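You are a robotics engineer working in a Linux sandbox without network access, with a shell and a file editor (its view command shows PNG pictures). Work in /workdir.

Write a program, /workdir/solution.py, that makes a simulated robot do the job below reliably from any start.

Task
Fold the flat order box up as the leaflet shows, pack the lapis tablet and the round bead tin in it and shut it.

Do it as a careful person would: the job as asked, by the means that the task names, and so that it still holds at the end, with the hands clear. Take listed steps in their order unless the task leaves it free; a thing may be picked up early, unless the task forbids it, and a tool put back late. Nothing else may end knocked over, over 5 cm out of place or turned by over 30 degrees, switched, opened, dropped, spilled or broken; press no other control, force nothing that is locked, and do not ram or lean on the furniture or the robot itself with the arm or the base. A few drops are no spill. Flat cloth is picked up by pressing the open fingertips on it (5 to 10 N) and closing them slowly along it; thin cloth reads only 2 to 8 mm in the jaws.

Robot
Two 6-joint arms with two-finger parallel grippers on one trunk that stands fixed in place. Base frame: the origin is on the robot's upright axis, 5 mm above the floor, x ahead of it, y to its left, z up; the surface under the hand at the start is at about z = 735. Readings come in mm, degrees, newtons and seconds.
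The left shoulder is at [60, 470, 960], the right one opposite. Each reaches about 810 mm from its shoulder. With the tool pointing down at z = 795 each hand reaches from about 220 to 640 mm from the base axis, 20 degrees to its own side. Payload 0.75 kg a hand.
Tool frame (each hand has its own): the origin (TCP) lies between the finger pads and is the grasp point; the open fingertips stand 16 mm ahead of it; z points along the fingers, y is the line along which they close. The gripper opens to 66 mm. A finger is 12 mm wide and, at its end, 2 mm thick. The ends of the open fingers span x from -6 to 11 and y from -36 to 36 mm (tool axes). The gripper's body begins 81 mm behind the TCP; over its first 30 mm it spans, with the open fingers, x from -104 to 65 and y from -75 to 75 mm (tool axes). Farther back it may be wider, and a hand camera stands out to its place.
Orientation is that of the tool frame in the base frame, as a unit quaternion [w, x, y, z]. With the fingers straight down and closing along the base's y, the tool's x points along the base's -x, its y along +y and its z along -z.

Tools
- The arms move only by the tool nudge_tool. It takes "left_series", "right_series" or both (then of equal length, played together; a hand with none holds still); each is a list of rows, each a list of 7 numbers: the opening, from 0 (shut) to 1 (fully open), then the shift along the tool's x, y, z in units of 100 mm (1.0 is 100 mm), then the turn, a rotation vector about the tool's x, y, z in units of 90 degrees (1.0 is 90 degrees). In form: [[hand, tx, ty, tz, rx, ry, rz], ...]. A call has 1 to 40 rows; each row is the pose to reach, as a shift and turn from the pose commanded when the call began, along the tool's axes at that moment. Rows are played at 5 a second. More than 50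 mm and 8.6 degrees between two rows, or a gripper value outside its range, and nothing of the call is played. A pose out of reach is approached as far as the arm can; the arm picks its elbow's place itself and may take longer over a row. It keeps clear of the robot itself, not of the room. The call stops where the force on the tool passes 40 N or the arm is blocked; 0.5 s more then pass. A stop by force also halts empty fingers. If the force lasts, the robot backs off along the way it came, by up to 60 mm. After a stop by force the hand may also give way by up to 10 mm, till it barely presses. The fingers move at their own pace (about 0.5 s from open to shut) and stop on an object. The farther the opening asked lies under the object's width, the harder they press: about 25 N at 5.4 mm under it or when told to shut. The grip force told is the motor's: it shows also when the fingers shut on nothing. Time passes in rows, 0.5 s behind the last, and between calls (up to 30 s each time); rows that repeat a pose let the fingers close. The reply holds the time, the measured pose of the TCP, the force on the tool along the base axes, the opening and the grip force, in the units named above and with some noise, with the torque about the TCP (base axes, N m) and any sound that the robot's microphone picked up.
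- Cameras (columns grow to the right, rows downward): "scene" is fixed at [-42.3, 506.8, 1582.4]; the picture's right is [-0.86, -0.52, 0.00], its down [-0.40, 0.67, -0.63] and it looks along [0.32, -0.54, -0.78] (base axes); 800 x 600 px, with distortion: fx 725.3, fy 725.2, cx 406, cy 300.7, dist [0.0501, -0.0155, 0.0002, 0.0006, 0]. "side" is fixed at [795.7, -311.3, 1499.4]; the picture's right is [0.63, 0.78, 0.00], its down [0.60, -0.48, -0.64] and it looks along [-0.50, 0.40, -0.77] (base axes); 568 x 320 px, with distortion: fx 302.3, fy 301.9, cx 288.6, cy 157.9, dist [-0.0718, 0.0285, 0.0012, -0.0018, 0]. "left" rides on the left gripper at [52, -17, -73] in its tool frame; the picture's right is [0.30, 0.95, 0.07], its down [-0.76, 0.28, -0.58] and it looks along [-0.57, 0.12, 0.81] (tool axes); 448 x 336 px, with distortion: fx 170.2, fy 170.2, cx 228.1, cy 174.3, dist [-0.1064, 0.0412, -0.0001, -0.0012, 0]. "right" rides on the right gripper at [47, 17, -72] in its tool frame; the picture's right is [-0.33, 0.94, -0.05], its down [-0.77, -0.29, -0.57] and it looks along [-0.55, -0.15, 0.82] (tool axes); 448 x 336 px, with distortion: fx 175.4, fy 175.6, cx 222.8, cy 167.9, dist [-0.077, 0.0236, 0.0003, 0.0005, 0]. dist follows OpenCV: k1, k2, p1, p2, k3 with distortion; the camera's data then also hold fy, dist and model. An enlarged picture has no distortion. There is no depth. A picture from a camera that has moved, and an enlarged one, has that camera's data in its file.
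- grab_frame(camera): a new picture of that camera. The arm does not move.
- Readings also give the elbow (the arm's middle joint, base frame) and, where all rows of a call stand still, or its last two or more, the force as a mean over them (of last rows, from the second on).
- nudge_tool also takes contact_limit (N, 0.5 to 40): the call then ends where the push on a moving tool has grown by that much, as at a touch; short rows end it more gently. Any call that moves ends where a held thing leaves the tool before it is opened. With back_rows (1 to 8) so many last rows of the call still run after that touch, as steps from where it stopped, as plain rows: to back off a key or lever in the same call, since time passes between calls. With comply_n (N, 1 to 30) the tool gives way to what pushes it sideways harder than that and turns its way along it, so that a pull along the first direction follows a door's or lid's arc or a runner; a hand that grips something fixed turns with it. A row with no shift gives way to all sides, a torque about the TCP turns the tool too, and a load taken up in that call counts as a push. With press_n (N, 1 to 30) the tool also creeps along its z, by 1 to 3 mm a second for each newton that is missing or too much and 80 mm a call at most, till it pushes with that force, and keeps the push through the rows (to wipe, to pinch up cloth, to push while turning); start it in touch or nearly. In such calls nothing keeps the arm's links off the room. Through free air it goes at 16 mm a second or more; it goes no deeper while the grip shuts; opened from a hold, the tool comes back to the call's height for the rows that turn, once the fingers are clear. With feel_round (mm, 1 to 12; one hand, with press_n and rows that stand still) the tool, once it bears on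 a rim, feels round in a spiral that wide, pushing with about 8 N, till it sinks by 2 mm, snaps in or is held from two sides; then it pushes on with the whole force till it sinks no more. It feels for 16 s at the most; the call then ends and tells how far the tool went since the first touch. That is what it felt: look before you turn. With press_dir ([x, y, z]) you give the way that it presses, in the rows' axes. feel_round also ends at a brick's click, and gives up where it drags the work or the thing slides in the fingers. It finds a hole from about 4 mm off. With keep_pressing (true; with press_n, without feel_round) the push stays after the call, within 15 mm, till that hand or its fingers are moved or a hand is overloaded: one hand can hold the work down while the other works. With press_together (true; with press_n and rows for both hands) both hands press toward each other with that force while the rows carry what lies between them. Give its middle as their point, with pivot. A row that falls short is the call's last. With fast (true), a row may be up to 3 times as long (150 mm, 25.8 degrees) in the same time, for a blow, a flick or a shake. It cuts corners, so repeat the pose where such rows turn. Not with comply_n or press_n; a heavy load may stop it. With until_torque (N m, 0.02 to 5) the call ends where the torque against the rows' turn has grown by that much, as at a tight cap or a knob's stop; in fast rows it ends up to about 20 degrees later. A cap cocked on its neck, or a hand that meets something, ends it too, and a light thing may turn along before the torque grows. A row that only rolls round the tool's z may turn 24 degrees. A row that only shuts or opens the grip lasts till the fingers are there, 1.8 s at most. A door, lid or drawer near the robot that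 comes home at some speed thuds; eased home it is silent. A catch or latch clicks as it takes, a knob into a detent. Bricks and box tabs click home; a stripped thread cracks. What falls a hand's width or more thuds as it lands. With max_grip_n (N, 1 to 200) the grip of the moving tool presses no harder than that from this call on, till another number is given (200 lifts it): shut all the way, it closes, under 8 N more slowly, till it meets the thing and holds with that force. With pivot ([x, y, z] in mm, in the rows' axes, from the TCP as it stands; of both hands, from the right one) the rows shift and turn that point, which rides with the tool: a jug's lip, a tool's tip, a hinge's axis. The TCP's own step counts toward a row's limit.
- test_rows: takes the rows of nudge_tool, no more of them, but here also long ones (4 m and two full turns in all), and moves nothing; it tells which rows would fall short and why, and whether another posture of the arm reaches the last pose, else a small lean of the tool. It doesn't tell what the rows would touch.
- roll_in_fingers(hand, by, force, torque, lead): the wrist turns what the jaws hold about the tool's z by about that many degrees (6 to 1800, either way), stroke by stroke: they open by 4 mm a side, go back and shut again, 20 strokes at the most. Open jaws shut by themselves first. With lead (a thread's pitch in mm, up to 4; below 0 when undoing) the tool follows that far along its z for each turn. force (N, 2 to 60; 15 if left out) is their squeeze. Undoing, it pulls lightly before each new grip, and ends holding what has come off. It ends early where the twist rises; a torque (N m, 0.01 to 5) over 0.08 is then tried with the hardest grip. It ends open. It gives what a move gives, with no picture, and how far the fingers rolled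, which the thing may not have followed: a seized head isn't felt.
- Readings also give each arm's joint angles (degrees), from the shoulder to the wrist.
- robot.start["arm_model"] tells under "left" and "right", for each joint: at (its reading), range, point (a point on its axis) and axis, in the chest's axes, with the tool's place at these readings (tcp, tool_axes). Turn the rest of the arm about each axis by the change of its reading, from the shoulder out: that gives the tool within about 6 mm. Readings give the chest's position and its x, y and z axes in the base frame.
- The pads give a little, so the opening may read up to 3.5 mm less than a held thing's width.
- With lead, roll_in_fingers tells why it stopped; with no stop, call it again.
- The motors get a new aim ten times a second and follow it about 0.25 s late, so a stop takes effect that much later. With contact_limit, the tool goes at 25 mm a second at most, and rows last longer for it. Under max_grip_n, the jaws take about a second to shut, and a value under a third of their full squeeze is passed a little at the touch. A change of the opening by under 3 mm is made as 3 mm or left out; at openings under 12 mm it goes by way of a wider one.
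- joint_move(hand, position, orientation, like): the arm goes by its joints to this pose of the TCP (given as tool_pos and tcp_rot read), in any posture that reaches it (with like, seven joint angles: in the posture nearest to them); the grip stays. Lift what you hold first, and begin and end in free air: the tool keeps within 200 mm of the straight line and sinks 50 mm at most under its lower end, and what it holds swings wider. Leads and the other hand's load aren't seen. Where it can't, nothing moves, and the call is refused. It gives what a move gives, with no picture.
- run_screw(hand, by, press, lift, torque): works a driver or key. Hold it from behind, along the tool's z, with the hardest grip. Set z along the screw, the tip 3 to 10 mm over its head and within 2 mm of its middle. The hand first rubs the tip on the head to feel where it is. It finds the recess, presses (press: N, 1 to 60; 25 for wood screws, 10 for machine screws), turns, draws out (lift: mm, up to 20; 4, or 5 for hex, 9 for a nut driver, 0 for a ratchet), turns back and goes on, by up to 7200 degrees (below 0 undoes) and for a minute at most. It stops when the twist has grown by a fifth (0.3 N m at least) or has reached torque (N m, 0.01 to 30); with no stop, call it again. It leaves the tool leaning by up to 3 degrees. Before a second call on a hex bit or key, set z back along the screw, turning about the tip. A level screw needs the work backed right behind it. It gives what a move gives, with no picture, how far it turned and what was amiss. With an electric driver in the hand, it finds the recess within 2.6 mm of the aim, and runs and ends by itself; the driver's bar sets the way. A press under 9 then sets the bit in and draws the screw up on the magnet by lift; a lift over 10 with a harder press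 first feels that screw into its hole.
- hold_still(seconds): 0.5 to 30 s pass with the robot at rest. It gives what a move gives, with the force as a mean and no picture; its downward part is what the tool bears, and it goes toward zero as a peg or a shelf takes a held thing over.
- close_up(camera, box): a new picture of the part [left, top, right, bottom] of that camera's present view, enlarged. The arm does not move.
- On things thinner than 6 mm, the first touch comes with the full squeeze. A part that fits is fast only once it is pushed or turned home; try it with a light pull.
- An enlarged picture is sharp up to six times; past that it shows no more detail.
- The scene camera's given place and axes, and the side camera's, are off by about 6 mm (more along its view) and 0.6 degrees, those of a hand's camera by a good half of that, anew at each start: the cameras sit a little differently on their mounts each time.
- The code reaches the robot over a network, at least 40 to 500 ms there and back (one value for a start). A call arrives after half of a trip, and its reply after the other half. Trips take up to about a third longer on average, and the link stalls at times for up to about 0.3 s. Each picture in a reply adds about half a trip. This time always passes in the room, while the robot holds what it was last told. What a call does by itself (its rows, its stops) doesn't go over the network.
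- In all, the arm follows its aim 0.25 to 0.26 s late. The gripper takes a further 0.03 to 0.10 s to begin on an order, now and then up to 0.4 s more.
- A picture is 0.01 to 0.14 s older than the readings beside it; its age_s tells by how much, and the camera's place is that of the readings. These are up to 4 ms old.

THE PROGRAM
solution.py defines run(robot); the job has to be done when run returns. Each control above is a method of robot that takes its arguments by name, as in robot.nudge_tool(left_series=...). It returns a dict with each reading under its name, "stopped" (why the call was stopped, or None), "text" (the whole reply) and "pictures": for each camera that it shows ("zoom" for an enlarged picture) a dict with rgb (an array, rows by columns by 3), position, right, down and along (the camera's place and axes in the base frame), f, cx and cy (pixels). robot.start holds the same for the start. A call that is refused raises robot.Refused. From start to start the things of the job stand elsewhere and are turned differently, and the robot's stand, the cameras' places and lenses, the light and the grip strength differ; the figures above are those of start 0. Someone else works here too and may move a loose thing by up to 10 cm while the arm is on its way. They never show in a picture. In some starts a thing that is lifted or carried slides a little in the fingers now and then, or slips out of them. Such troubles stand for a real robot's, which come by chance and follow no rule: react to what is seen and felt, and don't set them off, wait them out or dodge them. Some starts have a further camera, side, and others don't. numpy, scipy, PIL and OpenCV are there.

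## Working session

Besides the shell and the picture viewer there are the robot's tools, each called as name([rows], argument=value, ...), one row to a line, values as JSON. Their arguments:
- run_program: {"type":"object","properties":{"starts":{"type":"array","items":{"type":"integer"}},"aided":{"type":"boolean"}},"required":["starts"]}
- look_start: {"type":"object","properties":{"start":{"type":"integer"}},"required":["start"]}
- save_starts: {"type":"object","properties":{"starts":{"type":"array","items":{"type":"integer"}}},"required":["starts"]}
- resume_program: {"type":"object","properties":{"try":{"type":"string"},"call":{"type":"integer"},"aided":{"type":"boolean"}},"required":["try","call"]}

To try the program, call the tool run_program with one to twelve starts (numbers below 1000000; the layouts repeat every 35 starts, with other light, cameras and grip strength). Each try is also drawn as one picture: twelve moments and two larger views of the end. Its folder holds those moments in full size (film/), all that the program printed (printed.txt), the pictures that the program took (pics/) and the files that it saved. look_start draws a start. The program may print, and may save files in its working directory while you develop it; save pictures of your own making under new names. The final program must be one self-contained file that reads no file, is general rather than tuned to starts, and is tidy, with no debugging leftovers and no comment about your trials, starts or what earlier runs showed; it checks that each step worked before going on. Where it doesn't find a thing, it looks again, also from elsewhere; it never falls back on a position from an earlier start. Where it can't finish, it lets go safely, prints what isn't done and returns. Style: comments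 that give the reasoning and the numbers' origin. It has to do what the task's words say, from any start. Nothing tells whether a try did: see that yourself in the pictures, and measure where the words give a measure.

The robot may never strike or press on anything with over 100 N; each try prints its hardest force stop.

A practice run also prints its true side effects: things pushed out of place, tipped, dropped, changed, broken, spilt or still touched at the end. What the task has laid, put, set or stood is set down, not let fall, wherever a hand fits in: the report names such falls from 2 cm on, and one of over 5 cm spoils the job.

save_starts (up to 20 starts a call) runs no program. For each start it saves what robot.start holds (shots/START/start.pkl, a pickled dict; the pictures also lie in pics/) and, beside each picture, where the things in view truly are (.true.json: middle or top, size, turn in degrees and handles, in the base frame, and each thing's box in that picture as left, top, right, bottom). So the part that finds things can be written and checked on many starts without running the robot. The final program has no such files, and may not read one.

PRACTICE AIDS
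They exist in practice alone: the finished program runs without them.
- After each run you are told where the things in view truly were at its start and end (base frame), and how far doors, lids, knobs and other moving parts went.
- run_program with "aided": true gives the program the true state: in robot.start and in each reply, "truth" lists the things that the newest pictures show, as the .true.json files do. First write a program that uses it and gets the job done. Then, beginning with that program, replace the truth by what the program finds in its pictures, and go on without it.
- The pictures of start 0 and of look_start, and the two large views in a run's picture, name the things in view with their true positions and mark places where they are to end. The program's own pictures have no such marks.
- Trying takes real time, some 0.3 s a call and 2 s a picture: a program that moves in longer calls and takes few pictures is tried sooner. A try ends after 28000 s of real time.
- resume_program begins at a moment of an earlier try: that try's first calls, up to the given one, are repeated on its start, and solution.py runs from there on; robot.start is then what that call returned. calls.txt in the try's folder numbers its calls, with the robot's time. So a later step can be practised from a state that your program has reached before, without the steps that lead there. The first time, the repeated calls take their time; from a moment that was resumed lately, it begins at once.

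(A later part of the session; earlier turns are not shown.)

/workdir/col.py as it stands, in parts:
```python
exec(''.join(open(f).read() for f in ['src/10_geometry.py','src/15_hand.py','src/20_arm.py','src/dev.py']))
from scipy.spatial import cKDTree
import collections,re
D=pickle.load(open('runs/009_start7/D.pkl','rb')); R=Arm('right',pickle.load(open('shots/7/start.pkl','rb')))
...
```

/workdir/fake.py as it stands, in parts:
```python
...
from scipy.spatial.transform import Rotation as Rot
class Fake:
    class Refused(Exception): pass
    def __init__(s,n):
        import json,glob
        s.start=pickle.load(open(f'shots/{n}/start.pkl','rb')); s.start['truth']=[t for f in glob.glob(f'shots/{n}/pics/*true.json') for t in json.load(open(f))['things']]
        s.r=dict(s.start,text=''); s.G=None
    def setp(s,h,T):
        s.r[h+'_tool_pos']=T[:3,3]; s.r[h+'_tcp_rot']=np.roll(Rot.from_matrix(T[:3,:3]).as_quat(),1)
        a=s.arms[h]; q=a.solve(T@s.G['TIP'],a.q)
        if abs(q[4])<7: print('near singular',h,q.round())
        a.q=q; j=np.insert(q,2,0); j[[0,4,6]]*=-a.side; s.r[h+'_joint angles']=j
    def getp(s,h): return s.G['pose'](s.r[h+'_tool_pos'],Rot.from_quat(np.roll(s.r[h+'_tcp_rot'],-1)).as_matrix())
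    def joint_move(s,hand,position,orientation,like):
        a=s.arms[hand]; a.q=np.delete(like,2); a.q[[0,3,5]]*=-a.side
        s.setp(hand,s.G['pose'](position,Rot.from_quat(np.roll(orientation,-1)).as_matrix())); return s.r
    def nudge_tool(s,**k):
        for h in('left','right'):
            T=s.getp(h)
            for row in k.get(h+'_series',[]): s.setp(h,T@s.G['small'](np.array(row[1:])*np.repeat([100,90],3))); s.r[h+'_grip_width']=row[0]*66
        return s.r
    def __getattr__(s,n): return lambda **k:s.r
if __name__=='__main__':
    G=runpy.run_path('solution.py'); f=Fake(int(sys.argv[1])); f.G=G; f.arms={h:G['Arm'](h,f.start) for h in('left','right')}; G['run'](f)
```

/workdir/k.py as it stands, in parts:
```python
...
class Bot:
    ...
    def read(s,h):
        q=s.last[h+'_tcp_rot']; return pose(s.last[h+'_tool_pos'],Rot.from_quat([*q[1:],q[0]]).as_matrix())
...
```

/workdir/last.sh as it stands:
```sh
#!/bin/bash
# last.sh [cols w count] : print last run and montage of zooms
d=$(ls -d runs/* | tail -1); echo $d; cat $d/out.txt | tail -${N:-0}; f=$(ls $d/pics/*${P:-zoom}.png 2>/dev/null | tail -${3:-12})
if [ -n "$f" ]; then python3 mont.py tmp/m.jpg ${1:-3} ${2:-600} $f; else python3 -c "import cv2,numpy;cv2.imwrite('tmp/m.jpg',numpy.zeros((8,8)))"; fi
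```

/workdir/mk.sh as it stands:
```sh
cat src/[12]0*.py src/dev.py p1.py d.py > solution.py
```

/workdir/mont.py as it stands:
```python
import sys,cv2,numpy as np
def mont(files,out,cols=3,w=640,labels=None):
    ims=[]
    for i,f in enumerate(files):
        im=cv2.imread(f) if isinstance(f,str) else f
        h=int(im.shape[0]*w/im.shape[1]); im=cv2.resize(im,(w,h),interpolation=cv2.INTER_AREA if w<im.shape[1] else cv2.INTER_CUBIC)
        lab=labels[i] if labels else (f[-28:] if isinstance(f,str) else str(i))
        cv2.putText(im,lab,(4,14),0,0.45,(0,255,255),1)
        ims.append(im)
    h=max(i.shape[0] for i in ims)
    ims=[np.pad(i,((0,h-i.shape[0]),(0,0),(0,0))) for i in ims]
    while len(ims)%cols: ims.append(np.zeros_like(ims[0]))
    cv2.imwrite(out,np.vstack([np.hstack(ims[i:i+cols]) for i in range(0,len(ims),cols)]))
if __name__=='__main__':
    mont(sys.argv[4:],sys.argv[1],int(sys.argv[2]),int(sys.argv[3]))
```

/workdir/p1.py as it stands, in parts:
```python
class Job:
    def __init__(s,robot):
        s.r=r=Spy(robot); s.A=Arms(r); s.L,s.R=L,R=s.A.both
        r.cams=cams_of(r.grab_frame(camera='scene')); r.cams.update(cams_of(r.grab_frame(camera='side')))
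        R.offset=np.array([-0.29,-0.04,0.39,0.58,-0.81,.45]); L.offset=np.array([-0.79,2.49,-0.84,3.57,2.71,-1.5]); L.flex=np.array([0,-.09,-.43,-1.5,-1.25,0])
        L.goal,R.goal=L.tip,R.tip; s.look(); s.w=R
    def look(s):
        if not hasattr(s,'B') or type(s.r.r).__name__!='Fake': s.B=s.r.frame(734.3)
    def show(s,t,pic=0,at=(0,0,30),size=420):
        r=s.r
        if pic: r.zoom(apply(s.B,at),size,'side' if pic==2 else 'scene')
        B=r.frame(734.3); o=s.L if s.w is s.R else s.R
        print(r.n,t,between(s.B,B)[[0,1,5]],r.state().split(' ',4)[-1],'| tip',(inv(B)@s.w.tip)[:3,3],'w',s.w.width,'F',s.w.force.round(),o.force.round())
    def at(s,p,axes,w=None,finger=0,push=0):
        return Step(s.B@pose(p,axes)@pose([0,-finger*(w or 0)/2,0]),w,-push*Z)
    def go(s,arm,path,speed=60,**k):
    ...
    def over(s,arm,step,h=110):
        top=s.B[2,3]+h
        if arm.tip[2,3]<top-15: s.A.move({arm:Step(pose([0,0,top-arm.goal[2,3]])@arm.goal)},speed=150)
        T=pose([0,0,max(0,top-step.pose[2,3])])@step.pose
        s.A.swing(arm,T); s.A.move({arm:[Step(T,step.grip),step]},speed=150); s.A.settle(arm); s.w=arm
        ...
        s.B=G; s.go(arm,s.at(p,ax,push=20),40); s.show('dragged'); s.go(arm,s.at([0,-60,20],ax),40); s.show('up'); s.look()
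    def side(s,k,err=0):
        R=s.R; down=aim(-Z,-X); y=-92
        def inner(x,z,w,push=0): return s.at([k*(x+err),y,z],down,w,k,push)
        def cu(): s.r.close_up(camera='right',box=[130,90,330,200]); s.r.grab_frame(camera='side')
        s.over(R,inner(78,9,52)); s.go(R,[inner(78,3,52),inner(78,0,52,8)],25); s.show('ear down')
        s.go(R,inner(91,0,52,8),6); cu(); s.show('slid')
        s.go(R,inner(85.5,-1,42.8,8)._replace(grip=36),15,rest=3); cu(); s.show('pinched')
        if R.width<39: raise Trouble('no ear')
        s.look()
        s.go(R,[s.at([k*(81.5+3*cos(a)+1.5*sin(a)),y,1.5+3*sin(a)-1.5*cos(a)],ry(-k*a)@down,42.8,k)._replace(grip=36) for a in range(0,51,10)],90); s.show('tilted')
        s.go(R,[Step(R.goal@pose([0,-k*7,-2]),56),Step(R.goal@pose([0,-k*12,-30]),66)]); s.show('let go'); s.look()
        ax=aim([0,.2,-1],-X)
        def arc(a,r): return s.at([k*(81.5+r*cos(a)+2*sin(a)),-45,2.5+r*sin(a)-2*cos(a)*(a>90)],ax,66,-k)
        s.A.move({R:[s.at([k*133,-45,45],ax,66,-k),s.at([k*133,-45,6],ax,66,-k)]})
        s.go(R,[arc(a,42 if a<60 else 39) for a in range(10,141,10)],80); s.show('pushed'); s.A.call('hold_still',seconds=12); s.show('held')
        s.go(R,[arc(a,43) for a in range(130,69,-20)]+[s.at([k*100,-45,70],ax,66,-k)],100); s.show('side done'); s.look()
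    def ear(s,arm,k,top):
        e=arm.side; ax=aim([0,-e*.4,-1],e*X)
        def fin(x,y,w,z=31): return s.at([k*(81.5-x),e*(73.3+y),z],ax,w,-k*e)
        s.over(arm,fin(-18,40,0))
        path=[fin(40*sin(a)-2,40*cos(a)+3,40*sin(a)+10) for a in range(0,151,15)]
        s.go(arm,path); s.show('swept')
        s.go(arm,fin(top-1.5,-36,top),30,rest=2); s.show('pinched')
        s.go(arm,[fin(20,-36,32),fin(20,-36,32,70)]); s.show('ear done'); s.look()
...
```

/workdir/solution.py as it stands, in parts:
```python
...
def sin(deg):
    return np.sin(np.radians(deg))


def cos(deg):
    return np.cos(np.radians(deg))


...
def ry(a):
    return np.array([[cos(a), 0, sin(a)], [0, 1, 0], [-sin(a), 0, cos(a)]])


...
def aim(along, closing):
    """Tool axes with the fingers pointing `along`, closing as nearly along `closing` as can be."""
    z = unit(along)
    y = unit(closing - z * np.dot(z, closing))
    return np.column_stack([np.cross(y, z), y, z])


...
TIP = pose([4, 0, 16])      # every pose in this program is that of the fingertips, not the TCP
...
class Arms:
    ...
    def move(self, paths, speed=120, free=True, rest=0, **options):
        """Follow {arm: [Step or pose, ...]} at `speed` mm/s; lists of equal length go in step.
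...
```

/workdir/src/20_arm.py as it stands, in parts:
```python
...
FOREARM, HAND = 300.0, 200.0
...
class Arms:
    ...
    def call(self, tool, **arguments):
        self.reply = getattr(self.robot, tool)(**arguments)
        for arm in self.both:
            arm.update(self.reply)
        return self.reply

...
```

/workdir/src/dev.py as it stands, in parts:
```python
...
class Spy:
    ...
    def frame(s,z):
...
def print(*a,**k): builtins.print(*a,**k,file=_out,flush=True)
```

```bash
cd /workdir
cat > mkcal.py <<'EOF'
import pickle,sys,numpy as np
S,M,B,E=pickle.load(open(sys.argv[1]+'/cal.pkl','rb'))
print('CAL=',[[np.round(x,5).tolist() for x in e] for e in E]); print('B0=np.array(',B.tolist(),')')
EOF
python3 mkcal.py runs/025_start7 > cal7.py; echo 'T0=pose([390.6,-74.6,0],rz(-7.22))' >> cal7.py
python3 - <<'EOF'
s=open('/workdir/p1.py').read()
a=s.index("        R.offset="); b=s.index("        L.goal,R.goal")
s=s[:a]+"        for a,c in zip(s.A.both,CAL): a.offset,a.flex,a.mount=map(np.array,c)\n"+s[b:]
s=s.replace("s.B=s.r.frame(734.3)","s.B=B0@inv(T0)@s.r.frame(0)").replace("B=r.frame(734.3)","B=B0@inv(T0)@r.frame(0)")
s=s.replace("'w',s.w.width,","(inv(B)@o.tip)[:3,3],'w',s.w.width,")
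s=s.replace("w,-push*Z)","w,-push*Z if np.isscalar(push) else s.B[:3,:3]@np.array(push,float))")
open('/workdir/p2.py','w').write(s)
EOF
echo 'cat src/[123]*.py src/dev.py cal7.py p2.py d.py > solution.py' > mk.sh
cat > d.py <<'EOF'
def steps(j,L,R):
    # two hand squeeze of the sides
    y=-30
    AX={R:ry(5)@aim([0,.45,-1],-X),L:ry(-5)@aim([0,-.45,-1],X)}; K={R:1,L:-1}
    def f(arm,x,z,push=0,down=0): k=K[arm]; return j.at([k*x,y,z+2],AX[arm],66,-1,[-k*push,0,-down])
    def both(*ps,speed=30,**k): j.A.move({a:[f(a,*p) for p in ps] for a in(L,R)},speed=speed,free=False,**k)
    for a in(L,R): j.over(a,f(a,138,10))
    j.show('over')
    for z in(3,1,-1,-3): both((138,z)); j.show('z%d'%z)
    both((138,1)); j.show('z1',1)
    both((131,1),(127,1),speed=15); j.show('in',1)
    both((127,1,6),speed=15); j.show('squeeze',1)
    for a in(4,8,15,25,35,45,60):
        both((79.5+47.8*cos(a),1+47.8*sin(a),6),speed=20); j.show('a%d'%a,1)
    both((140,50)); j.show('off',1)
EOF
bash mk.sh; python3 fake.py 7; cat out.txt | cut -c1-150 | head -5
```

```text
14 over [-0. -0.  0.] t0  | tip [107.4 -27.8  17.2] [-103.2  -32.1   17.6] w 66.0 F [-0.  0.  0.] [-0.  0. -1.]
15 z3 [-0. -0.  0.] t0  | tip [105.9 -29.1   8.8] [-104.6  -31.7    9.1] w 66.0 F [-0.  0.  0.] [-0.  0. -1.]
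16 z1 [-0. -0.  0.] t0  | tip [106.3 -28.8   7.2] [-104.3  -32.2    7.6] w 66.0 F [-0.  0.  0.] [-0.  0. -1.]
17 z-1 [-0. -0.  0.] t0  | tip [106.3 -28.8   5.2] [-104.3  -32.2    5.6] w 66.0 F [-0.  0.  0.] [-0.  0. -1.]
18 z-3 [-0. -0.  0.] t0  | tip [106.3 -28.8   3.2] [-104.3  -32.2    3.6] w 66.0 F [-0.  0.  0.] [-0.  0. -1.]
```

resume_program(try="025_start7", call=53, aided=true)

```text
start 7: the program ran to its end; ended at 90 s after 36 calls; force stops 0; side effects: none; picture: runs/026_start7/film.png
truly, at the start (base frame, mm): flat order box middle [391.0, -75.0, 736.0], turned 173.0 degrees; lapis tablet middle [486.0, 283.0, 742.0], turned 86.0 degrees; flat order box inside top [390.0, -76.0, 737.0], turned 173.0 degrees; round bead tin middle [370.0, 200.0, 743.0], turned 9.0 degrees; flat order box inner wall middle [410.0, 79.0, 736.0], turned to 0.0 degrees (shut 90.0, open 0.0); flat order box wall top middle [407.0, 52.0, 736.0], turned to -0.0 degrees (shut 90.0, open 0.0); flat order box front wall middle [403.0, 25.0, 736.0], turned to -0.0 degrees (shut 90.0, open 0.0); flat order box right front ear middle [299.0, 40.0, 736.0], turned to -0.0 degrees (shut 90.0, open 0.0); flat order box right back ear middle [273.0, -161.0, 736.0], turned to 0.0 degrees (shut 90.0, open 0.0); flat order box back wall middle [378.0, -175.0, 736.0], turned to -0.0 degrees (shut 90.0, open 0.0); flat order box right side middle [286.0, -61.0, 736.0], turned to -0.0 degrees (shut 90.0, open 0.0); flat order box left front ear middle [508.0, 14.0, 736.0], turned to -0.0 degrees (shut 90.0, open 0.0); flat order box right lid wing middle [271.0, -260.0, 736.0], turned to 0.0 degrees (shut 90.0, open 0.0); flat order box lid middle [366.0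, -269.0, 736.0], turned to 0.0 degrees (shut 90.0, open 0.0); flat order box left back ear middle [483.0, -187.0, 736.0], turned to 0.0 degrees (shut 90.0, open 0.0); flat order box left side middle [495.0, -88.0, 736.0], turned to -0.0 degrees (shut 90.0, open 0.0)
truly, at the end (base frame, mm): flat order box middle [393.0, -72.0, 736.0], turned 172.0 degrees; lapis tablet middle [486.0, 283.0, 742.0], turned 86.0 degrees; flat order box inside top [393.0, -74.0, 737.0], turned 172.0 degrees; round bead tin middle [370.0, 200.0, 743.0], turned 9.0 degrees; flat order box right side middle [288.0, -58.0, 736.0], turned to 0.7 degrees (shut 90.0, open 0.0); flat order box left side middle [498.0, -86.0, 736.0], turned to 0.9 degrees (shut 90.0, open 0.0); flat order box left back ear middle [484.0, -185.0, 736.0], turned to 0.1 degrees (shut 90.0, open 0.0); flat order box right back ear middle [275.0, -157.0, 736.0], turned to -0.0 degrees (shut 90.0, open 0.0); flat order box back wall middle [380.0, -172.0, 736.0], turned to 0.1 degrees (shut 90.0, open 0.0); flat order box right front ear middle [302.0, 43.0, 736.0], turned to 0.1 degrees (shut 90.0, open 0.0); flat order box left front ear middle [511.0, 16.0, 736.0], turned to -0.2 degrees (shut 90.0, open 0.0); flat order box left lid wing middle [461.0, -282.0, 736.0], turned to 0.1 degrees (shut 90.0, open 0.0); flat order box right lid wing middle [272.0, -257.0, 736.0], turned to 0.4 degrees (shut 90.0, open 0.0); flat order box front wall middle [406.0, 28.0, 736.0], turned to -0.2 degrees (shut 90.0, open 0.0); flat order box lid middle [367.0, -266.0, 736.0], turned to -0.1 degrees (shut 90.0, open 0.0); flat order box wall top middle [410.0, 55.0, 736.0], turned to 0.1 degrees (shut 90.0, open 0.0)
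truly, parts that move: flat order box inner wall turns from 90 (shut) to 0 (open) degrees: 0 at the start, 0 to 0 on the way, 0 at the end; flat order box wall top turns from 90 (shut) to 0 (open) degrees: -0 at the start, -0 to 0.1 on the way, 0.1 at the end; flat order box front wall turns from 90 (shut) to 0 (open) degrees: -0 at the start, -0.2 to -0 on the way, -0.2 at the end; flat order box right front ear turns from 90 (shut) to 0 (open) degrees: -0 at the start, -0 to 0.1 on the way, 0.1 at the end; flat order box right back ear turns from 90 (shut) to 0 (open) degrees: 0 at the start, 0 to 0 on the way, -0 at the end; flat order box back wall turns from 90 (shut) to 0 (open) degrees: -0 at the start, -1 to 0.1 on the way, 0.1 at the end; flat order box right side turns from 90 (shut) to 0 (open) degrees: -0 at the start, -0 to 9.7 on the way, 0.7 at the end; flat order box left front ear turns from 90 (shut) to 0 (open) degrees: -0 at the start, -0.2 to -0 on the way, -0.2 at the end
```

```bash
cd /workdir && N=60 bash last.sh 3 500 9
```

```text
runs/026_start7
  # 0 start None taken
10 over [-0.  -0.1  0. ] t0  | tip [105.5 -29.7  15.5] [-105.2  -29.9   14.2] w 65.6 F [-7. -5.  2.] [-0.  1. -1.]
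11 z3 [-0.  -0.1  0. ] t0  | tip [104.9 -30.1   7.5] [-105.2  -30.5    7.4] w 65.6 F [-1. -1.  2.] [-3.  7.  3.]
12 z1 [-0.  -0.1  0. ] t0  | tip [105.6 -29.2   6.1] [-105.5  -30.8    5.5] w 65.6 F [-8. -5.  3.] [-3.  7.  2.]
13 z-1 [-0.  -0.1  0. ] t0  | tip [105.5 -28.5   4.9] [-105.6  -30.8    4.5] w 65.6 F [-3. -2.  2.] [-4.  8.  4.]
14 z-3 [-0.  -0.1  0. ] t0  | tip [106.3 -28.1   4.6] [-105.   -31.7    4.5] w 65.6 F [-5. -4.  3.] [-3.  7.  5.]
16 z1 [-0.  -0.1  0. ] t0  | tip [105.3 -28.4   6.4] [-105.5  -29.9    5.5] w 65.6 F [ 7.  4. -4.] [ 4. -8. -3.]
18 in [ 0.3 -1.5 -0.4] t0  | tip [ 96.6 -29.    6. ] [-98.1 -30.4   5. ] w 66.0 F [ 6.  2. -4.] [-7. 10.  3.]
20 squeeze [ 0.5 -1.  -0.2] t0  | tip [ 96.  -29.3   6.3] [-98.4 -30.5   5.2] w 66.0 F [ 6. -0. -1.] [-7.  2.  0.]
22 a4 [-0.1 -1.8 -0.7] t1  | tip [ 96.4 -29.1   9.5] [-97.9 -30.2   5.1] w 66.0 F [ 7. -1. -2.] [-4. -6. -3.]
24 a8 [-0.6 -1.5 -1.1] t1  | tip [ 96.2 -29.5  12.4] [-97.8 -29.5   6.1] w 66.0 F [13.  2. -4.] [-4. -3. -4.]
26 a15 [-0.3 -2.6 -0.5] t1 Bk-1 | tip [ 96.1 -29.3  18.7] [-98.  -30.1  12.9] w 66.0 F [10.  0. -4.] [-10.   4.  -4.]
28 a25 [ 0.1 -3.4  0.1] t2 Bk-1 | tip [ 96.3 -28.9  27.8] [-97.9 -30.   21.1] w 66.0 F [14.  2. -4.] [-10.   4.  -4.]
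30 a35 [-0.1 -3.9 -0.2] t3 Rs1 Bk-1 | tip [ 96.1 -29.3  37.2] [-97.7 -30.   25.7] w 66.0 F [16.  2. -3.] [-11.   3.  -6.]
32 a45 [-0.7 -5.8 -0.2] t4 Rs3 Bk-1 | tip [ 96.1 -28.8  47.1] [-97.4 -30.   32.1] w 66.0 F [21.  2. -2.] [-15.   5.  -5.]
34 a60 [-0.8 -8.8 -0.1] t6 Rs10 Ls7 Bk-1 | tip [ 94.9 -29.3  59.3] [-97.4 -30.   37.2] w 66.0 F [26.  1. -0.] [-24.  14.  -1.]
36 off [ 2.   3.  -0.3] t0 Rs1 Ls1 | tip [105.4 -32.5  54.7] [-108.   -34.8   55.6] w 65.6 F [-8. -4.  1.] [ 4. -9. -3.]
```

View /workdir/tmp/m.jpg

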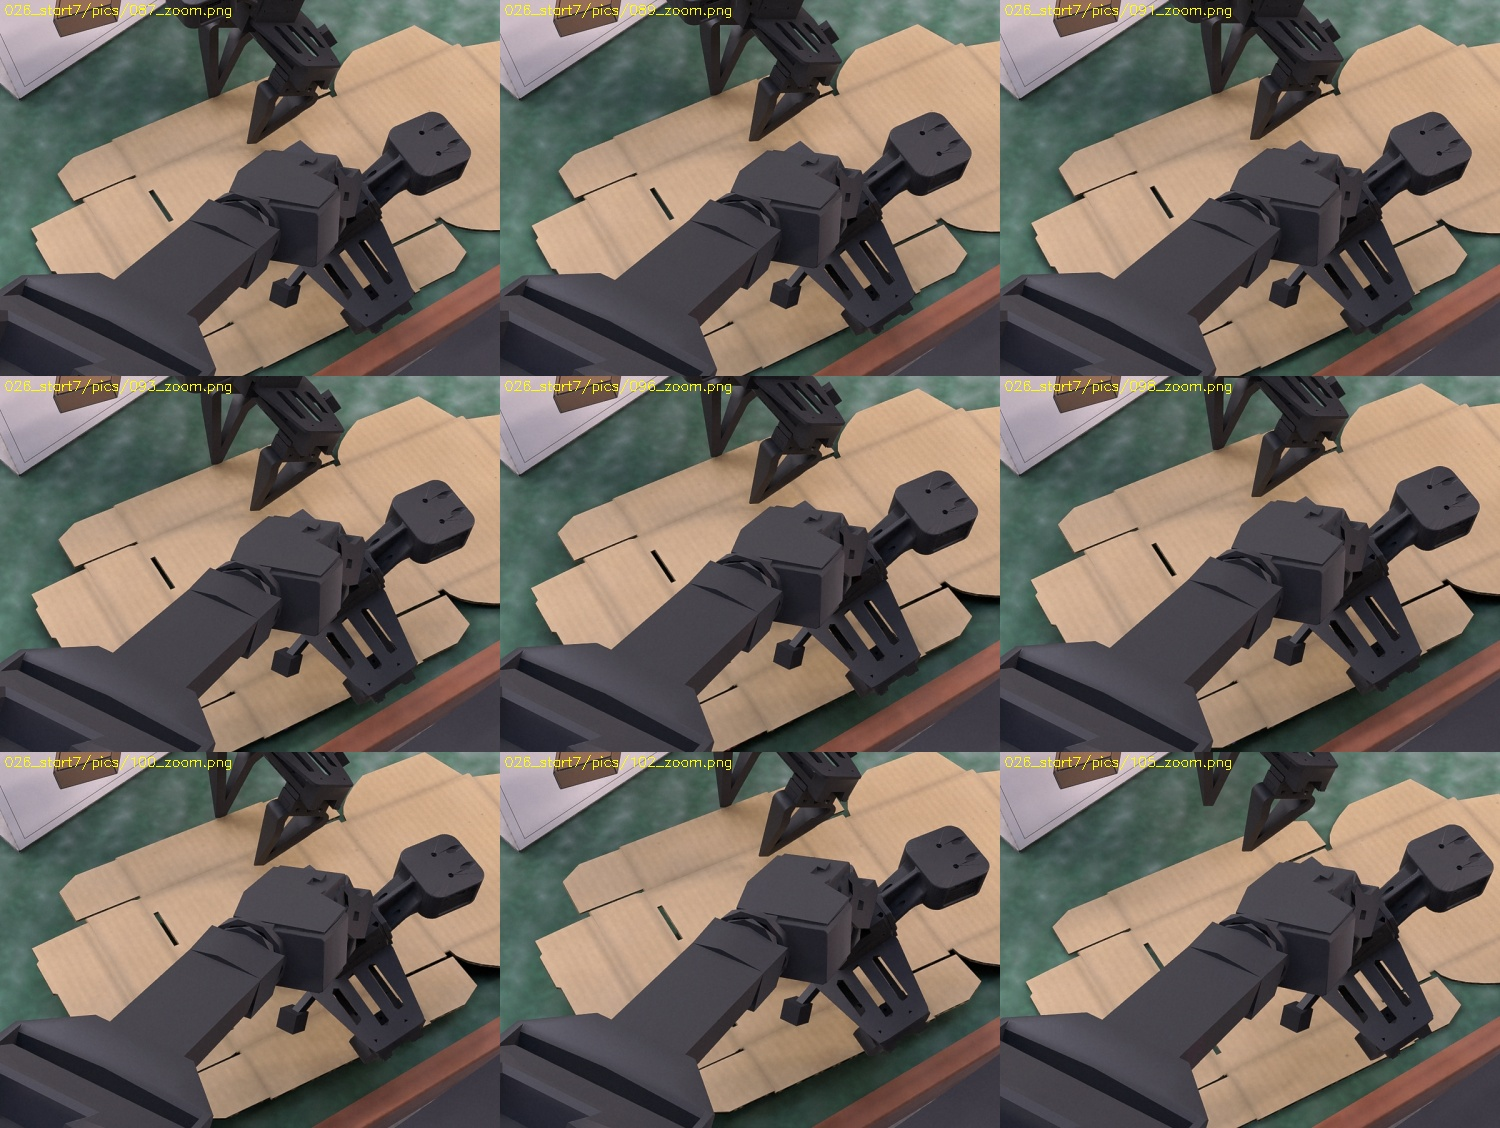

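```bash
cd /workdir
python3 - <<'EOF'
s=open('/workdir/fake.py').read()
a=s.index("        for h in('left','right'):\n            T=s.getp"); b=s.index("    def __getattr__")
s=s[:a]+'''        T={h:s.getp(h) for h in('left','right')}; m=99
        for i in range(max(len(k.get(h+'_series',[])) for h in T)):
            for h in T:
                if h+'_series' in k: row=k[h+'_series'][i]; s.setp(h,T[h]@s.G['small'](np.array(row[1:])*np.repeat([100,90],3))); s.r[h+'_grip_width']=row[0]*66
            if i%3==0 or i==len(k.get('left_series',k.get('right_series')))-1:
                P=[s.G['apply'](s.getp(h)@s.G['TIP'],np.vstack(s.G['hand_parts'](s.r[h+'_grip_width'],s.arms[h].side))) for h in T]
                d,ix=cKDTree(P[0]).query(P[1],distance_upper_bound=20)
                if d.min()<m: m=d.min(); wh=[s.G['apply'](np.linalg.inv(s.getp(h)@s.G['TIP']),p).round() for h,p in zip(T,(P[0][ix[d.argmin()]],P[1][d.argmin()]))]
                for h,p in zip(T,P):
                    if ((p[:,0]<174)&(p[:,2]<842)).any(): print('deck',h)
                    if p[:,2].min()<722: print('table',h,p[:,2].min())
        if m<15: print('hands',round(m),wh)
        return s.r
'''+s[b:]
s=s.replace("class Fake:","from scipy.spatial import cKDTree\nclass Fake:").replace("G['run'](f)","print=G['print']; G['run'](f)")
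open('/workdir/fake.py','w').write(s)
s=open('/workdir/p2.py').read()
a=s.index("    def side("); b=s.index("    def ear(")
s=s[:a]+'''    def sides(j):
        L,R=j.L,j.R; K={R:1,L:-1}
        def f(arm,x,z,tilt,push=0,y=-25,w=66,lean=35):
            k=K[arm]; return j.at([k*x,y-k*15,z+2.8],ry(-k*tilt)@aim([0,k*sin(lean),-cos(lean)],-k*X),w,-1,[-k*push,0,0])
        def both(*ps,speed=30,**k): j.A.move({a:[f(a,*p) for p in ps] for a in(L,R)},speed=speed,free=False,**k)
        for a in(L,R): j.over(a,f(a,138,10,-5))
        both((138,0,-5)); both((127,0,-5),(127,0,-5,8),speed=20); j.show('squeeze')
        both((127,10,-2,10),(126,18,6,10),(123,27,15,10),speed=40); j.show('tilted',1)
        for a in(30,38,45,52):
            both((81+47.8*cos(a),5+47.8*sin(a),15,10),speed=20); j.show('a%d'%a)
        both((138,40,0),(138,5,0),speed=60); j.show('off',1); j.look()
        both((81.5+47.8*cos(20),5,0),speed=30)
        for a in(35,50,70,90):
            both((83+47.8*cos(a),47.8*sin(a)-11,0,5),speed=40); j.show('b%d'%a)
        for a in(105,120,133):
            both((82.5+37*cos(a),37*sin(a)+1,0,5,-25,66-(a-90),45),speed=40); j.show('b%d'%a,1)
        j.A.call('hold_still',seconds=12); j.show('held')
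        both((100,42,0),(100,90,0),speed=60); j.show('done',1); j.look()
'''+s[b:]
open('/workdir/p2.py','w').write(s)
EOF
cat > d.py <<'EOF'
def steps(j,L,R):
    j.sides()
EOF
bash mk.sh; python3 fake.py 7; cat out.txt | cut -c1-110
```

```text
hands 12 [array([-114.,   28., -150.]), array([ 12.,  51., -37.])]
15 squeeze [-0. -0.  0.] t0  | tip [ 87.9 -32.7  15.5] [-77.2 -11.1  24. ] w 66.0 F [-0.  0.  0.] [-0.  0. -1.
17 tilted [-0. -0.  0.] t0  | tip [ 90.2 -27.6  41.5] [-79.1  -7.   27.1] w 66.0 F [-0.  0.  0.] [-0.  0. -1.]
hands 12 [array([-114.,   28., -112.]), array([-114.,   28., -150.])]
18 a30 [-0. -0.  0.] t0  | tip [ 89.3 -27.8  43.2] [-71.7 -13.5  57.6] w 66.0 F [-0.  0.  0.] [-0.  0. -1.]
hands 5 [array([-114.,   28., -112.]), array([-114.,   28., -150.])]
19 a38 [-0. -0.  0.] t0  | tip [ 85.5 -28.1  48.5] [-68.2 -13.1  63.2] w 66.0 F [-0.  0.  0.] [-0.  0. -1.]
hands 2 [array([-114.,   28., -112.]), array([-114.,   28., -150.])]
20 a45 [-0. -0.  0.] t0  | tip [ 81.5 -28.3  52.7] [-64.9 -12.3  65.6] w 66.0 F [-0.  0.  0.] [-0.  0. -1.]
hands 2 [array([-106.,   28., -112.]), array([ -98.,   28., -112.])]
21 a52 [-0. -0.  0.] t0  | tip [ 76.9 -28.5  56.3] [-66.5  -6.   42.4] w 66.0 F [-0.  0.  0.] [-0.  0. -1.]
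23 off [-0. -0.  0.] t0  | tip [108.3 -39.1   9.1] [-106.3  -11.3    8.8] w 66.0 F [-0.  0.  0.] [-0.  0. -1.]
25 b35 [-0. -0.  0.] t0  | tip [ 90.6 -31.5  41.5] [-75.4 -16.   51. ] w 66.0 F [-0.  0.  0.] [-0.  0. -1.]
26 b50 [-0. -0.  0.] t0  | tip [ 82.4 -31.8  50.2] [-67.1 -15.5  60.6] w 66.0 F [-0.  0.  0.] [-0.  0. -1.]
27 b70 [-0. -0.  0.] t0  | tip [ 67.5 -31.8  57.9] [-58.6  -8.1  40.1] w 66.0 F [-0.  0.  0.] [-0.  0. -1.]
28 b90 [-0. -0.  0.] t0  | tip [ 50.8 -32.   59.9] [-42.2  -8.   43.3] w 66.0 F [-0.  0.  0.] [-0.  0. -1.]
30 b105 [-0. -0.  0.] t0  | tip [ 41.5 -35.2  38.6] [-38.6 -10.8  48.9] w 51.0 F [-0.  0.  0.] [-0.  0. -1.]
32 b120 [-0. -0.  0.] t0  | tip [ 39.8 -34.9  34.6] [-38.  -10.2  40.6] w 36.0 F [-0.  0.  0.] [-0.  0. -1.]
34 b133 [-0. -0.  0.] t0  | tip [ 40.9 -33.9  30.7] [-37.6 -10.1  35.7] w 23.0 F [-0.  0.  0.] [-0.  0. -1.]
35 held [-0. -0.  0.] t0  | tip [ 40.9 -33.9  30.7] [-37.6 -10.1  35.7] w 23.0 F [-0.  0.  0.] [-0.  0. -1.]
37 done [-0. -0.  0.] t0  | tip [ 73.8 -35.  116.8] [-64.3 -16.1 123.3] w 66.0 F [-0.  0.  0.] [-0.  0. -1.]
```

```bash
cd /workdir && sed -i "s/f.G=G; f.arms/f.G=G; G['SAG'][:]=0; G['PLAY'][:]=0; G['PLAY_PER_NM'][:]=0; f.arms/" fake.py && python3 - <<'EOF'
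s=open('/workdir/p2.py').read()
s=s.replace("5+47.8*sin(a),15,10)","5+47.8*sin(a),15-(a-22)/2,10)").replace("66-(a-90),45)","66-(a-90),38)")
open('/workdir/p2.py','w').write(s)
EOF
bash mk.sh; python3 fake.py 7; cat out.txt | cut -c1-110 | grep -v tip
```

```text
(no output)
```

resume_program(try="025_start7", call=53, aided=true)

```text
start 7: the program ran to its end; ended at 111 s after 35 calls; force stops 0; side effects: none; picture: runs/027_start7/film.png
truly, at the start (base frame, mm): flat order box middle [391.0, -75.0, 736.0], turned 173.0 degrees; lapis tablet middle [486.0, 283.0, 742.0], turned 86.0 degrees; flat order box inside top [390.0, -76.0, 737.0], turned 173.0 degrees; round bead tin middle [370.0, 200.0, 743.0], turned 9.0 degrees; flat order box inner wall middle [410.0, 79.0, 736.0], turned to 0.0 degrees (shut 90.0, open 0.0); flat order box wall top middle [407.0, 52.0, 736.0], turned to -0.0 degrees (shut 90.0, open 0.0); flat order box front wall middle [403.0, 25.0, 736.0], turned to -0.0 degrees (shut 90.0, open 0.0); flat order box right front ear middle [299.0, 40.0, 736.0], turned to -0.0 degrees (shut 90.0, open 0.0); flat order box right back ear middle [273.0, -161.0, 736.0], turned to 0.0 degrees (shut 90.0, open 0.0); flat order box back wall middle [378.0, -175.0, 736.0], turned to -0.0 degrees (shut 90.0, open 0.0); flat order box right side middle [286.0, -61.0, 736.0], turned to -0.0 degrees (shut 90.0, open 0.0); flat order box left front ear middle [508.0, 14.0, 736.0], turned to -0.0 degrees (shut 90.0, open 0.0); flat order box right lid wing middle [271.0, -260.0, 736.0], turned to 0.0 degrees (shut 90.0, open 0.0); flat order box lid middle [366.0, -269.0, 736.0], turned to 0.0 degrees (shut 90.0, open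 0.0); flat order box left back ear middle [483.0, -187.0, 736.0], turned to 0.0 degrees (shut 90.0, open 0.0); flat order box left side middle [495.0, -88.0, 736.0], turned to -0.0 degrees (shut 90.0, open 0.0)
truly, at the end (base frame, mm): flat order box middle [394.0, -77.0, 736.0], turned 172.0 degrees; lapis tablet middle [486.0, 283.0, 742.0], turned 86.0 degrees; flat order box inside top [394.0, -79.0, 737.0], turned 172.0 degrees; round bead tin middle [370.0, 200.0, 743.0], turned 9.0 degrees; flat order box right side middle [289.0, -62.0, 736.0], turned to -0.1 degrees (shut 90.0, open 0.0); flat order box left side middle [499.0, -93.0, 736.0], turned to 0.0 degrees (shut 90.0, open 0.0); flat order box left back ear middle [484.0, -192.0, 736.0], turned to 0.5 degrees (shut 90.0, open 0.0); flat order box back wall middle [379.0, -177.0, 736.0], turned to -0.0 degrees (shut 90.0, open 0.0); flat order box right back ear middle [275.0, -161.0, 736.0], turned to 0.3 degrees (shut 90.0, open 0.0); flat order box right front ear middle [304.0, 39.0, 736.0], turned to 0.1 degrees (shut 90.0, open 0.0); flat order box front wall middle [408.0, 22.0, 736.0], turned to 0.0 degrees (shut 90.0, open 0.0); flat order box wall top middle [412.0, 49.0, 736.0], turned to 0.0 degrees (shut 90.0, open 0.0); flat order box left front ear middle [513.0, 9.0, 736.0], turned to 0.3 degrees (shut 90.0, open 0.0); flat order box left lid wing middle [460.0, -288.0, 736.0], turned to 0.0 degrees (shut 90.0, open 0.0); flat order box lid middle [366.0, -272.0, 736.0], turned to 0.0 degrees (shut 90.0, open 0.0); flat order box inner wall middle [416.0, 76.0, 736.0], turned to 0.0 degrees (shut 90.0, open 0.0)
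truly, parts that move: flat order box inner wall turns from 90 (shut) to 0 (open) degrees: 0 at the start, 0 to 0 on the way, 0 at the end; flat order box wall top turns from 90 (shut) to 0 (open) degrees: -0 at the start, -0 to -0 on the way, 0 at the end; flat order box front wall turns from 90 (shut) to 0 (open) degrees: -0 at the start, -0.1 to -0 on the way, 0 at the end; flat order box right front ear turns from 90 (shut) to 0 (open) degrees: -0 at the start, -0 to 0.1 on the way, 0.1 at the end; flat order box right back ear turns from 90 (shut) to 0 (open) degrees: 0 at the start, 0 to 0.3 on the way, 0.3 at the end; flat order box back wall turns from 90 (shut) to 0 (open) degrees: -0 at the start, -0.2 to -0 on the way, -0 at the end; flat order box right side turns from 90 (shut) to 0 (open) degrees: -0 at the start, -0.1 to -0 on the way, -0.1 at the end; flat order box left front ear turns from 90 (shut) to 0 (open) degrees: -0 at the start, -0 to 0.3 on the way, 0.3 at the end
```

```bash
cd /workdir && N=60 bash last.sh 3 500 9
```

```text
runs/027_start7
  # 0 start None taken
13 squeeze [ 0.7 -0.3  0.1] t0  | tip [ 95.8 -40.4   5.5] [-97.7 -10.    6.6] w 66.0 F [10.  0.  0.] [-8.  1.  0.]
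15 tilted [ 4.5 -1.8 -1.1] t0  | tip [ 79.  -32.6  15.3] [-85.3  -5.9  25.6] w 65.6 F [ 6.  2. -4.] [-6.  6.  3.]
16 a30 [ 4.5 -1.8 -1.1] t0  | tip [ 76.5 -30.2  20.9] [-80.8  -4.9  28.9] w 65.6 F [-5. -2.  2.] [ 6. -8. -4.]
17 a38 [ 4.5 -1.8 -1.1] t0  | tip [ 72.3 -30.8  28.6] [-75.3  -4.9  37. ] w 65.6 F [-1.  0. -4.] [ 6. -7. -3.]
18 a45 [ 4.5 -1.8 -1.1] t0  | tip [ 67.2 -31.7  34.8] [-71.2  -4.5  42.4] w 65.6 F [ 1.  2. -4.] [ 6. -8. -3.]
19 a52 [ 4.5 -1.8 -1.1] t0  | tip [ 61.6 -31.8  41.3] [-65.8  -5.   49. ] w 65.6 F [-1.  1. -3.] [ 6. -7. -3.]
21 off [ 4.5 -1.8 -1.1] t0  | tip [102.6 -35.8   9.6] [-109.5  -11.6    8.9] w 65.6 F [-4. -2.  2.] [-2.  5.  2.]
23 b35 [-0.8 -0.5  0.1] t0  | tip [ 83.  -38.2  15. ] [-80.2  -5.9  21.7] w 65.6 F [ 5.  3. -5.] [-2.  2. -3.]
24 b50 [-0.8 -0.5  0.1] t0  | tip [ 76.1 -37.4  24.2] [-71.5  -5.6  31.4] w 65.6 F [ 6.  4. -4.] [ 0.  0. -3.]
25 b70 [-0.8 -0.5  0.1] t0  | tip [ 61.9 -37.8  32.8] [-58.7  -4.6  37.3] w 65.6 F [ 6.  3. -4.] [-4.  7.  1.]
26 b90 [-0.8 -0.5  0.1] t0  | tip [ 45.6 -38.5  35.6] [-42.4  -4.6  41.7] w 65.6 F [ 7.  3. -3.] [-6.  7.  1.]
28 b105 [-0.8 -0.5  0.1] t0  | tip [ 41.8 -37.4  35.9] [-37.4  -7.4  43.7] w 50.8 F [ 4.  3. -3.] [ 6. -8. -5.]
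30 b120 [-0.8 -0.5  0.1] t0  | tip [ 40.1 -37.9  32.1] [-36.7  -7.8  38.9] w 35.8 F [ 1. -0.  2.] [-5.  6.  2.]
32 b133 [-0.8 -0.5  0.1] t0  | tip [ 38.2 -39.7  25.5] [-36.9  -6.9  33.3] w 22.8 F [-3. -2.  3.] [-6.  6.  2.]
33 held [-0.8 -0.5  0.1] t0  | tip [ 38.1 -39.7  25.5] [-36.8  -7.   33.3] w 22.8 F [-4. -3.  4.] [-5.  6.  2.]
35 done [-0.8 -0.5  0.1] t0  | tip [ 69.8 -39.   91.9] [-67.7  -9.9  94.3] w 65.8 F [-1. -0. -4.] [-1.  1. -4.]
```

View /workdir/tmp/m.jpg

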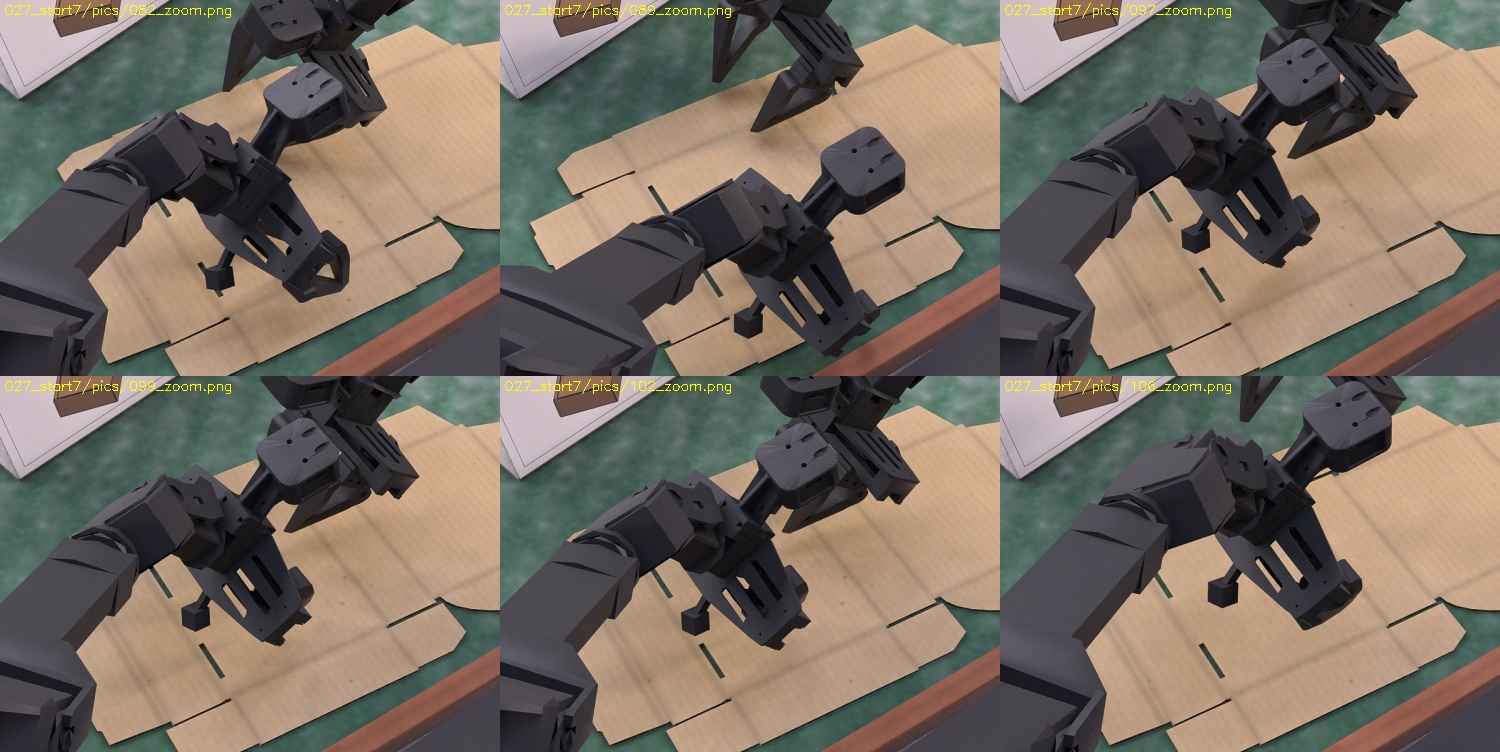

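```bash
cd /workdir && cat > d.py <<'EOF'
def steps(j,L,R):
    K={R:1,L:-1}
    def f(arm,x,z,tilt,push=0,y=-25,w=66,lean=35):
        k=K[arm]; return j.at([k*x,y-k*15,z+2.8],ry(-k*tilt)@aim([0,k*sin(lean),-cos(lean)],-k*X),w,-1,[-k*push,0,0])
    def both(*ps,speed=30,**k): j.A.move({a:[f(a,*p) for p in ps] for a in(L,R)},speed=speed,free=False,**k)
    def cu(): j.r.close_up(camera='left',box=[125,110,205,170]); j.r.close_up(camera='right',box=[135,130,215,190])
    for a in(L,R): j.over(a,f(a,138,10,-5))
    both((138,0,-5)); both((127,0,-5),(127,0,-5,8),speed=20); j.show('squeeze'); cu()
    for p in((127,3,-4,8.5),(127,6,-3,9),(127,10,-2,10),(126.5,14,2,10),(126,18,6,10),(124.5,22,10,10),(123,27,15,10),(118,34,10,10),(114,40,5,10)):
        both(p,speed=40); j.r.grab_frame(camera='side'); j.show(str(p)); cu() if p[1]<19 else 0
EOF
bash mk.sh
```

```text
(no output)
```

resume_program(try="025_start7", call=53, aided=true)

```text
start 7: the program ran to its end; ended at 87 s after 42 calls; force stops 0; side effects: none; picture: runs/028_start7/film.png
truly, at the start (base frame, mm): flat order box middle [391.0, -75.0, 736.0], turned 173.0 degrees; lapis tablet middle [486.0, 283.0, 742.0], turned 86.0 degrees; flat order box inside top [390.0, -76.0, 737.0], turned 173.0 degrees; round bead tin middle [370.0, 200.0, 743.0], turned 9.0 degrees; flat order box inner wall middle [410.0, 79.0, 736.0], turned to 0.0 degrees (shut 90.0, open 0.0); flat order box wall top middle [407.0, 52.0, 736.0], turned to -0.0 degrees (shut 90.0, open 0.0); flat order box front wall middle [403.0, 25.0, 736.0], turned to -0.0 degrees (shut 90.0, open 0.0); flat order box right front ear middle [299.0, 40.0, 736.0], turned to -0.0 degrees (shut 90.0, open 0.0);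 flat order box right back ear middle [273.0, -161.0, 736.0], turned to 0.0 degrees (shut 90.0, open 0.0); flat order box back wall middle [378.0, -175.0, 736.0], turned to -0.0 degrees (shut 90.0, open 0.0); flat order box right side middle [286.0, -61.0, 736.0], turned to -0.0 degrees (shut 90.0, open 0.0); flat order box left front ear middle [508.0, 14.0, 736.0], turned to -0.0 degrees (shut 90.0, open 0.0); flat order box right lid wing middle [271.0, -260.0, 736.0], turned to 0.0 degrees (shut 90.0, open 0.0); flat order box lid middle [366.0, -269.0, 736.0], turned to 0.0 degrees (shut 90.0, open 0.0); flat order box left back ear middle [483.0, -187.0, 736.0], turned to 0.0 degrees (shut 90.0, open 0.0); flat order box left side middle [495.0, -88.0, 736.0], turned to -0.0 degrees (shut 90.0, open 0.0)
truly, at the end (base frame, mm): flat order box middle [394.0, -76.0, 736.0], turned 172.0 degrees; lapis tablet middle [486.0, 283.0, 742.0], turned 86.0 degrees; flat order box inside top [394.0, -78.0, 738.0], turned 172.0 degrees; round bead tin middle [370.0, 200.0, 743.0], turned 9.0 degrees; flat order box right side middle [289.0, -62.0, 736.0], turned to -0.5 degrees (shut 90.0, open 0.0); flat order box left side middle [499.0, -91.0, 736.0], turned to -0.7 degrees (shut 90.0, open 0.0); flat order box left back ear middle [484.0, -190.0, 736.0], turned to 0.2 degrees (shut 90.0, open 0.0); flat order box back wall middle [380.0, -176.0, 736.0], turned to -0.3 degrees (shut 90.0, open 0.0); flat order box right back ear middle [276.0, -161.0, 736.0], turned to -0.0 degrees (shut 90.0, open 0.0); flat order box right front ear middle [304.0, 40.0, 736.0], turned to 0.1 degrees (shut 90.0, open 0.0); flat order box front wall middle [408.0, 23.0, 736.0],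 turned to 0.0 degrees (shut 90.0, open 0.0); flat order box left front ear middle [513.0, 10.0, 736.0], turned to 0.1 degrees (shut 90.0, open 0.0); flat order box wall top middle [412.0, 51.0, 736.0], turned to -0.0 degrees (shut 90.0, open 0.0); flat order box left lid wing middle [460.0, -287.0, 736.0], turned to -0.0 degrees (shut 90.0, open 0.0); flat order box lid middle [366.0, -271.0, 736.0], turned to 0.2 degrees (shut 90.0, open 0.0); flat order box inner wall middle [416.0, 77.0, 736.0], turned to -0.0 degrees (shut 90.0, open 0.0)
truly, parts that move: flat order box inner wall turns from 90 (shut) to 0 (open) degrees: 0 at the start, 0 to 0 on the way, -0 at the end; flat order box wall top turns from 90 (shut) to 0 (open) degrees: -0 at the start, -0 to -0 on the way, -0 at the end; flat order box front wall turns from 90 (shut) to 0 (open) degrees: -0 at the start, -0 to -0 on the way, 0 at the end; flat order box right front ear turns from 90 (shut) to 0 (open) degrees: -0 at the start, -0 to 0.1 on the way, 0.1 at the end; flat order box right back ear turns from 90 (shut) to 0 (open) degrees: 0 at the start, 0 to 0 on the way, -0 at the end; flat order box back wall turns from 90 (shut) to 0 (open) degrees: -0 at the start, -0.9 to -0 on the way, -0.3 at the end; flat order box right side turns from 90 (shut) to 0 (open) degrees: -0 at the start, -0.5 to 12.3 on the way, -0.5 at the end; flat order box left front ear turns from 90 (shut) to 0 (open) degrees: -0 at the start, -0 to 0.1 on the way, 0.1 at the end
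```

```bash
cd /workdir && N=60 bash last.sh 4 360 12
```

```text
runs/028_start7
  # 0 start None taken
12 squeeze [ 0.2 -0.6  0. ] t0  | tip [ 96.2 -38.9   5.4] [-97.4 -10.4   6.3] w 66.0 F [14.  2. -0.] [-8.  4.  0.]
16 (127, 3, -4, 8.5) [ 1.1 -1.1 -0.5] t0  | tip [ 95.8 -39.3   8.3] [-97.4  -9.6   7.8] w 66.0 F [14.  1. -4.] [-10.   4.  -3.]
20 (127, 6, -3, 9) [ 1.5 -1.1 -0.5] t0 Bk-1 | tip [ 95.9 -39.   10.7] [-97.6  -9.9  10.3] w 66.0 F [15.  1. -4.] [-10.   4.  -2.]
24 (127, 10, -2, 10) [ 1.3 -0.4 -0.6] t1 Rs2 Bk-1 | tip [ 95.9 -39.4  15.2] [-97.1  -9.5  11.3] w 66.0 F [14.  0. -4.] [-10.   4.  -3.]
28 (126.5, 14, 2, 10) [ 1.3 -0.4 -0.6] t1 Rs7 Ls5 Bk-1 | tip [ 95.4 -39.3  15.6] [-96.9  -9.7  14.6] w 66.0 F [15.  0. -4.] [-13.   9.   3.]
32 (126, 18, 6, 10) [ 0.9 -0.8 -0.4] t1 Rs12 Ls11 Bk-1 | tip [ 95.  -39.   16.3] [-96.2  -9.4  16.5] w 66.0 F [14.  0. -5.] [-12.   9.   3.]
36 (124.5, 22, 10, 10) [ 3.6 -1.4 -0.8] t0 Ls-1 | tip [ 78.8 -30.2  14.9] [-83.6  -4.7  21.3] w 65.6 F [ 4.  4. -4.] [-4.  7.  2.]
38 (123, 27, 15, 10) [ 3.6 -1.4 -0.8] t0 Ls-1 | tip [ 79.1 -30.9  16.7] [-83.9  -5.   24.8] w 65.6 F [ 5.  4. -5.] [-5.  7.  2.]
40 (118, 34, 10, 10) [ 3.6 -1.4 -0.8] t0 Ls-1 | tip [ 73.7 -31.1  25.6] [-75.3  -6.6  34.3] w 65.6 F [-1. -0. -5.] [ 6. -7. -4.]
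42 (114, 40, 5, 10) [ 3.6 -1.4 -0.8] t0 Ls-1 | tip [ 68.4 -31.2  34.7] [-69.4  -6.   43.2] w 65.6 F [-0. -0. -4.] [ 5. -7. -4.]
```

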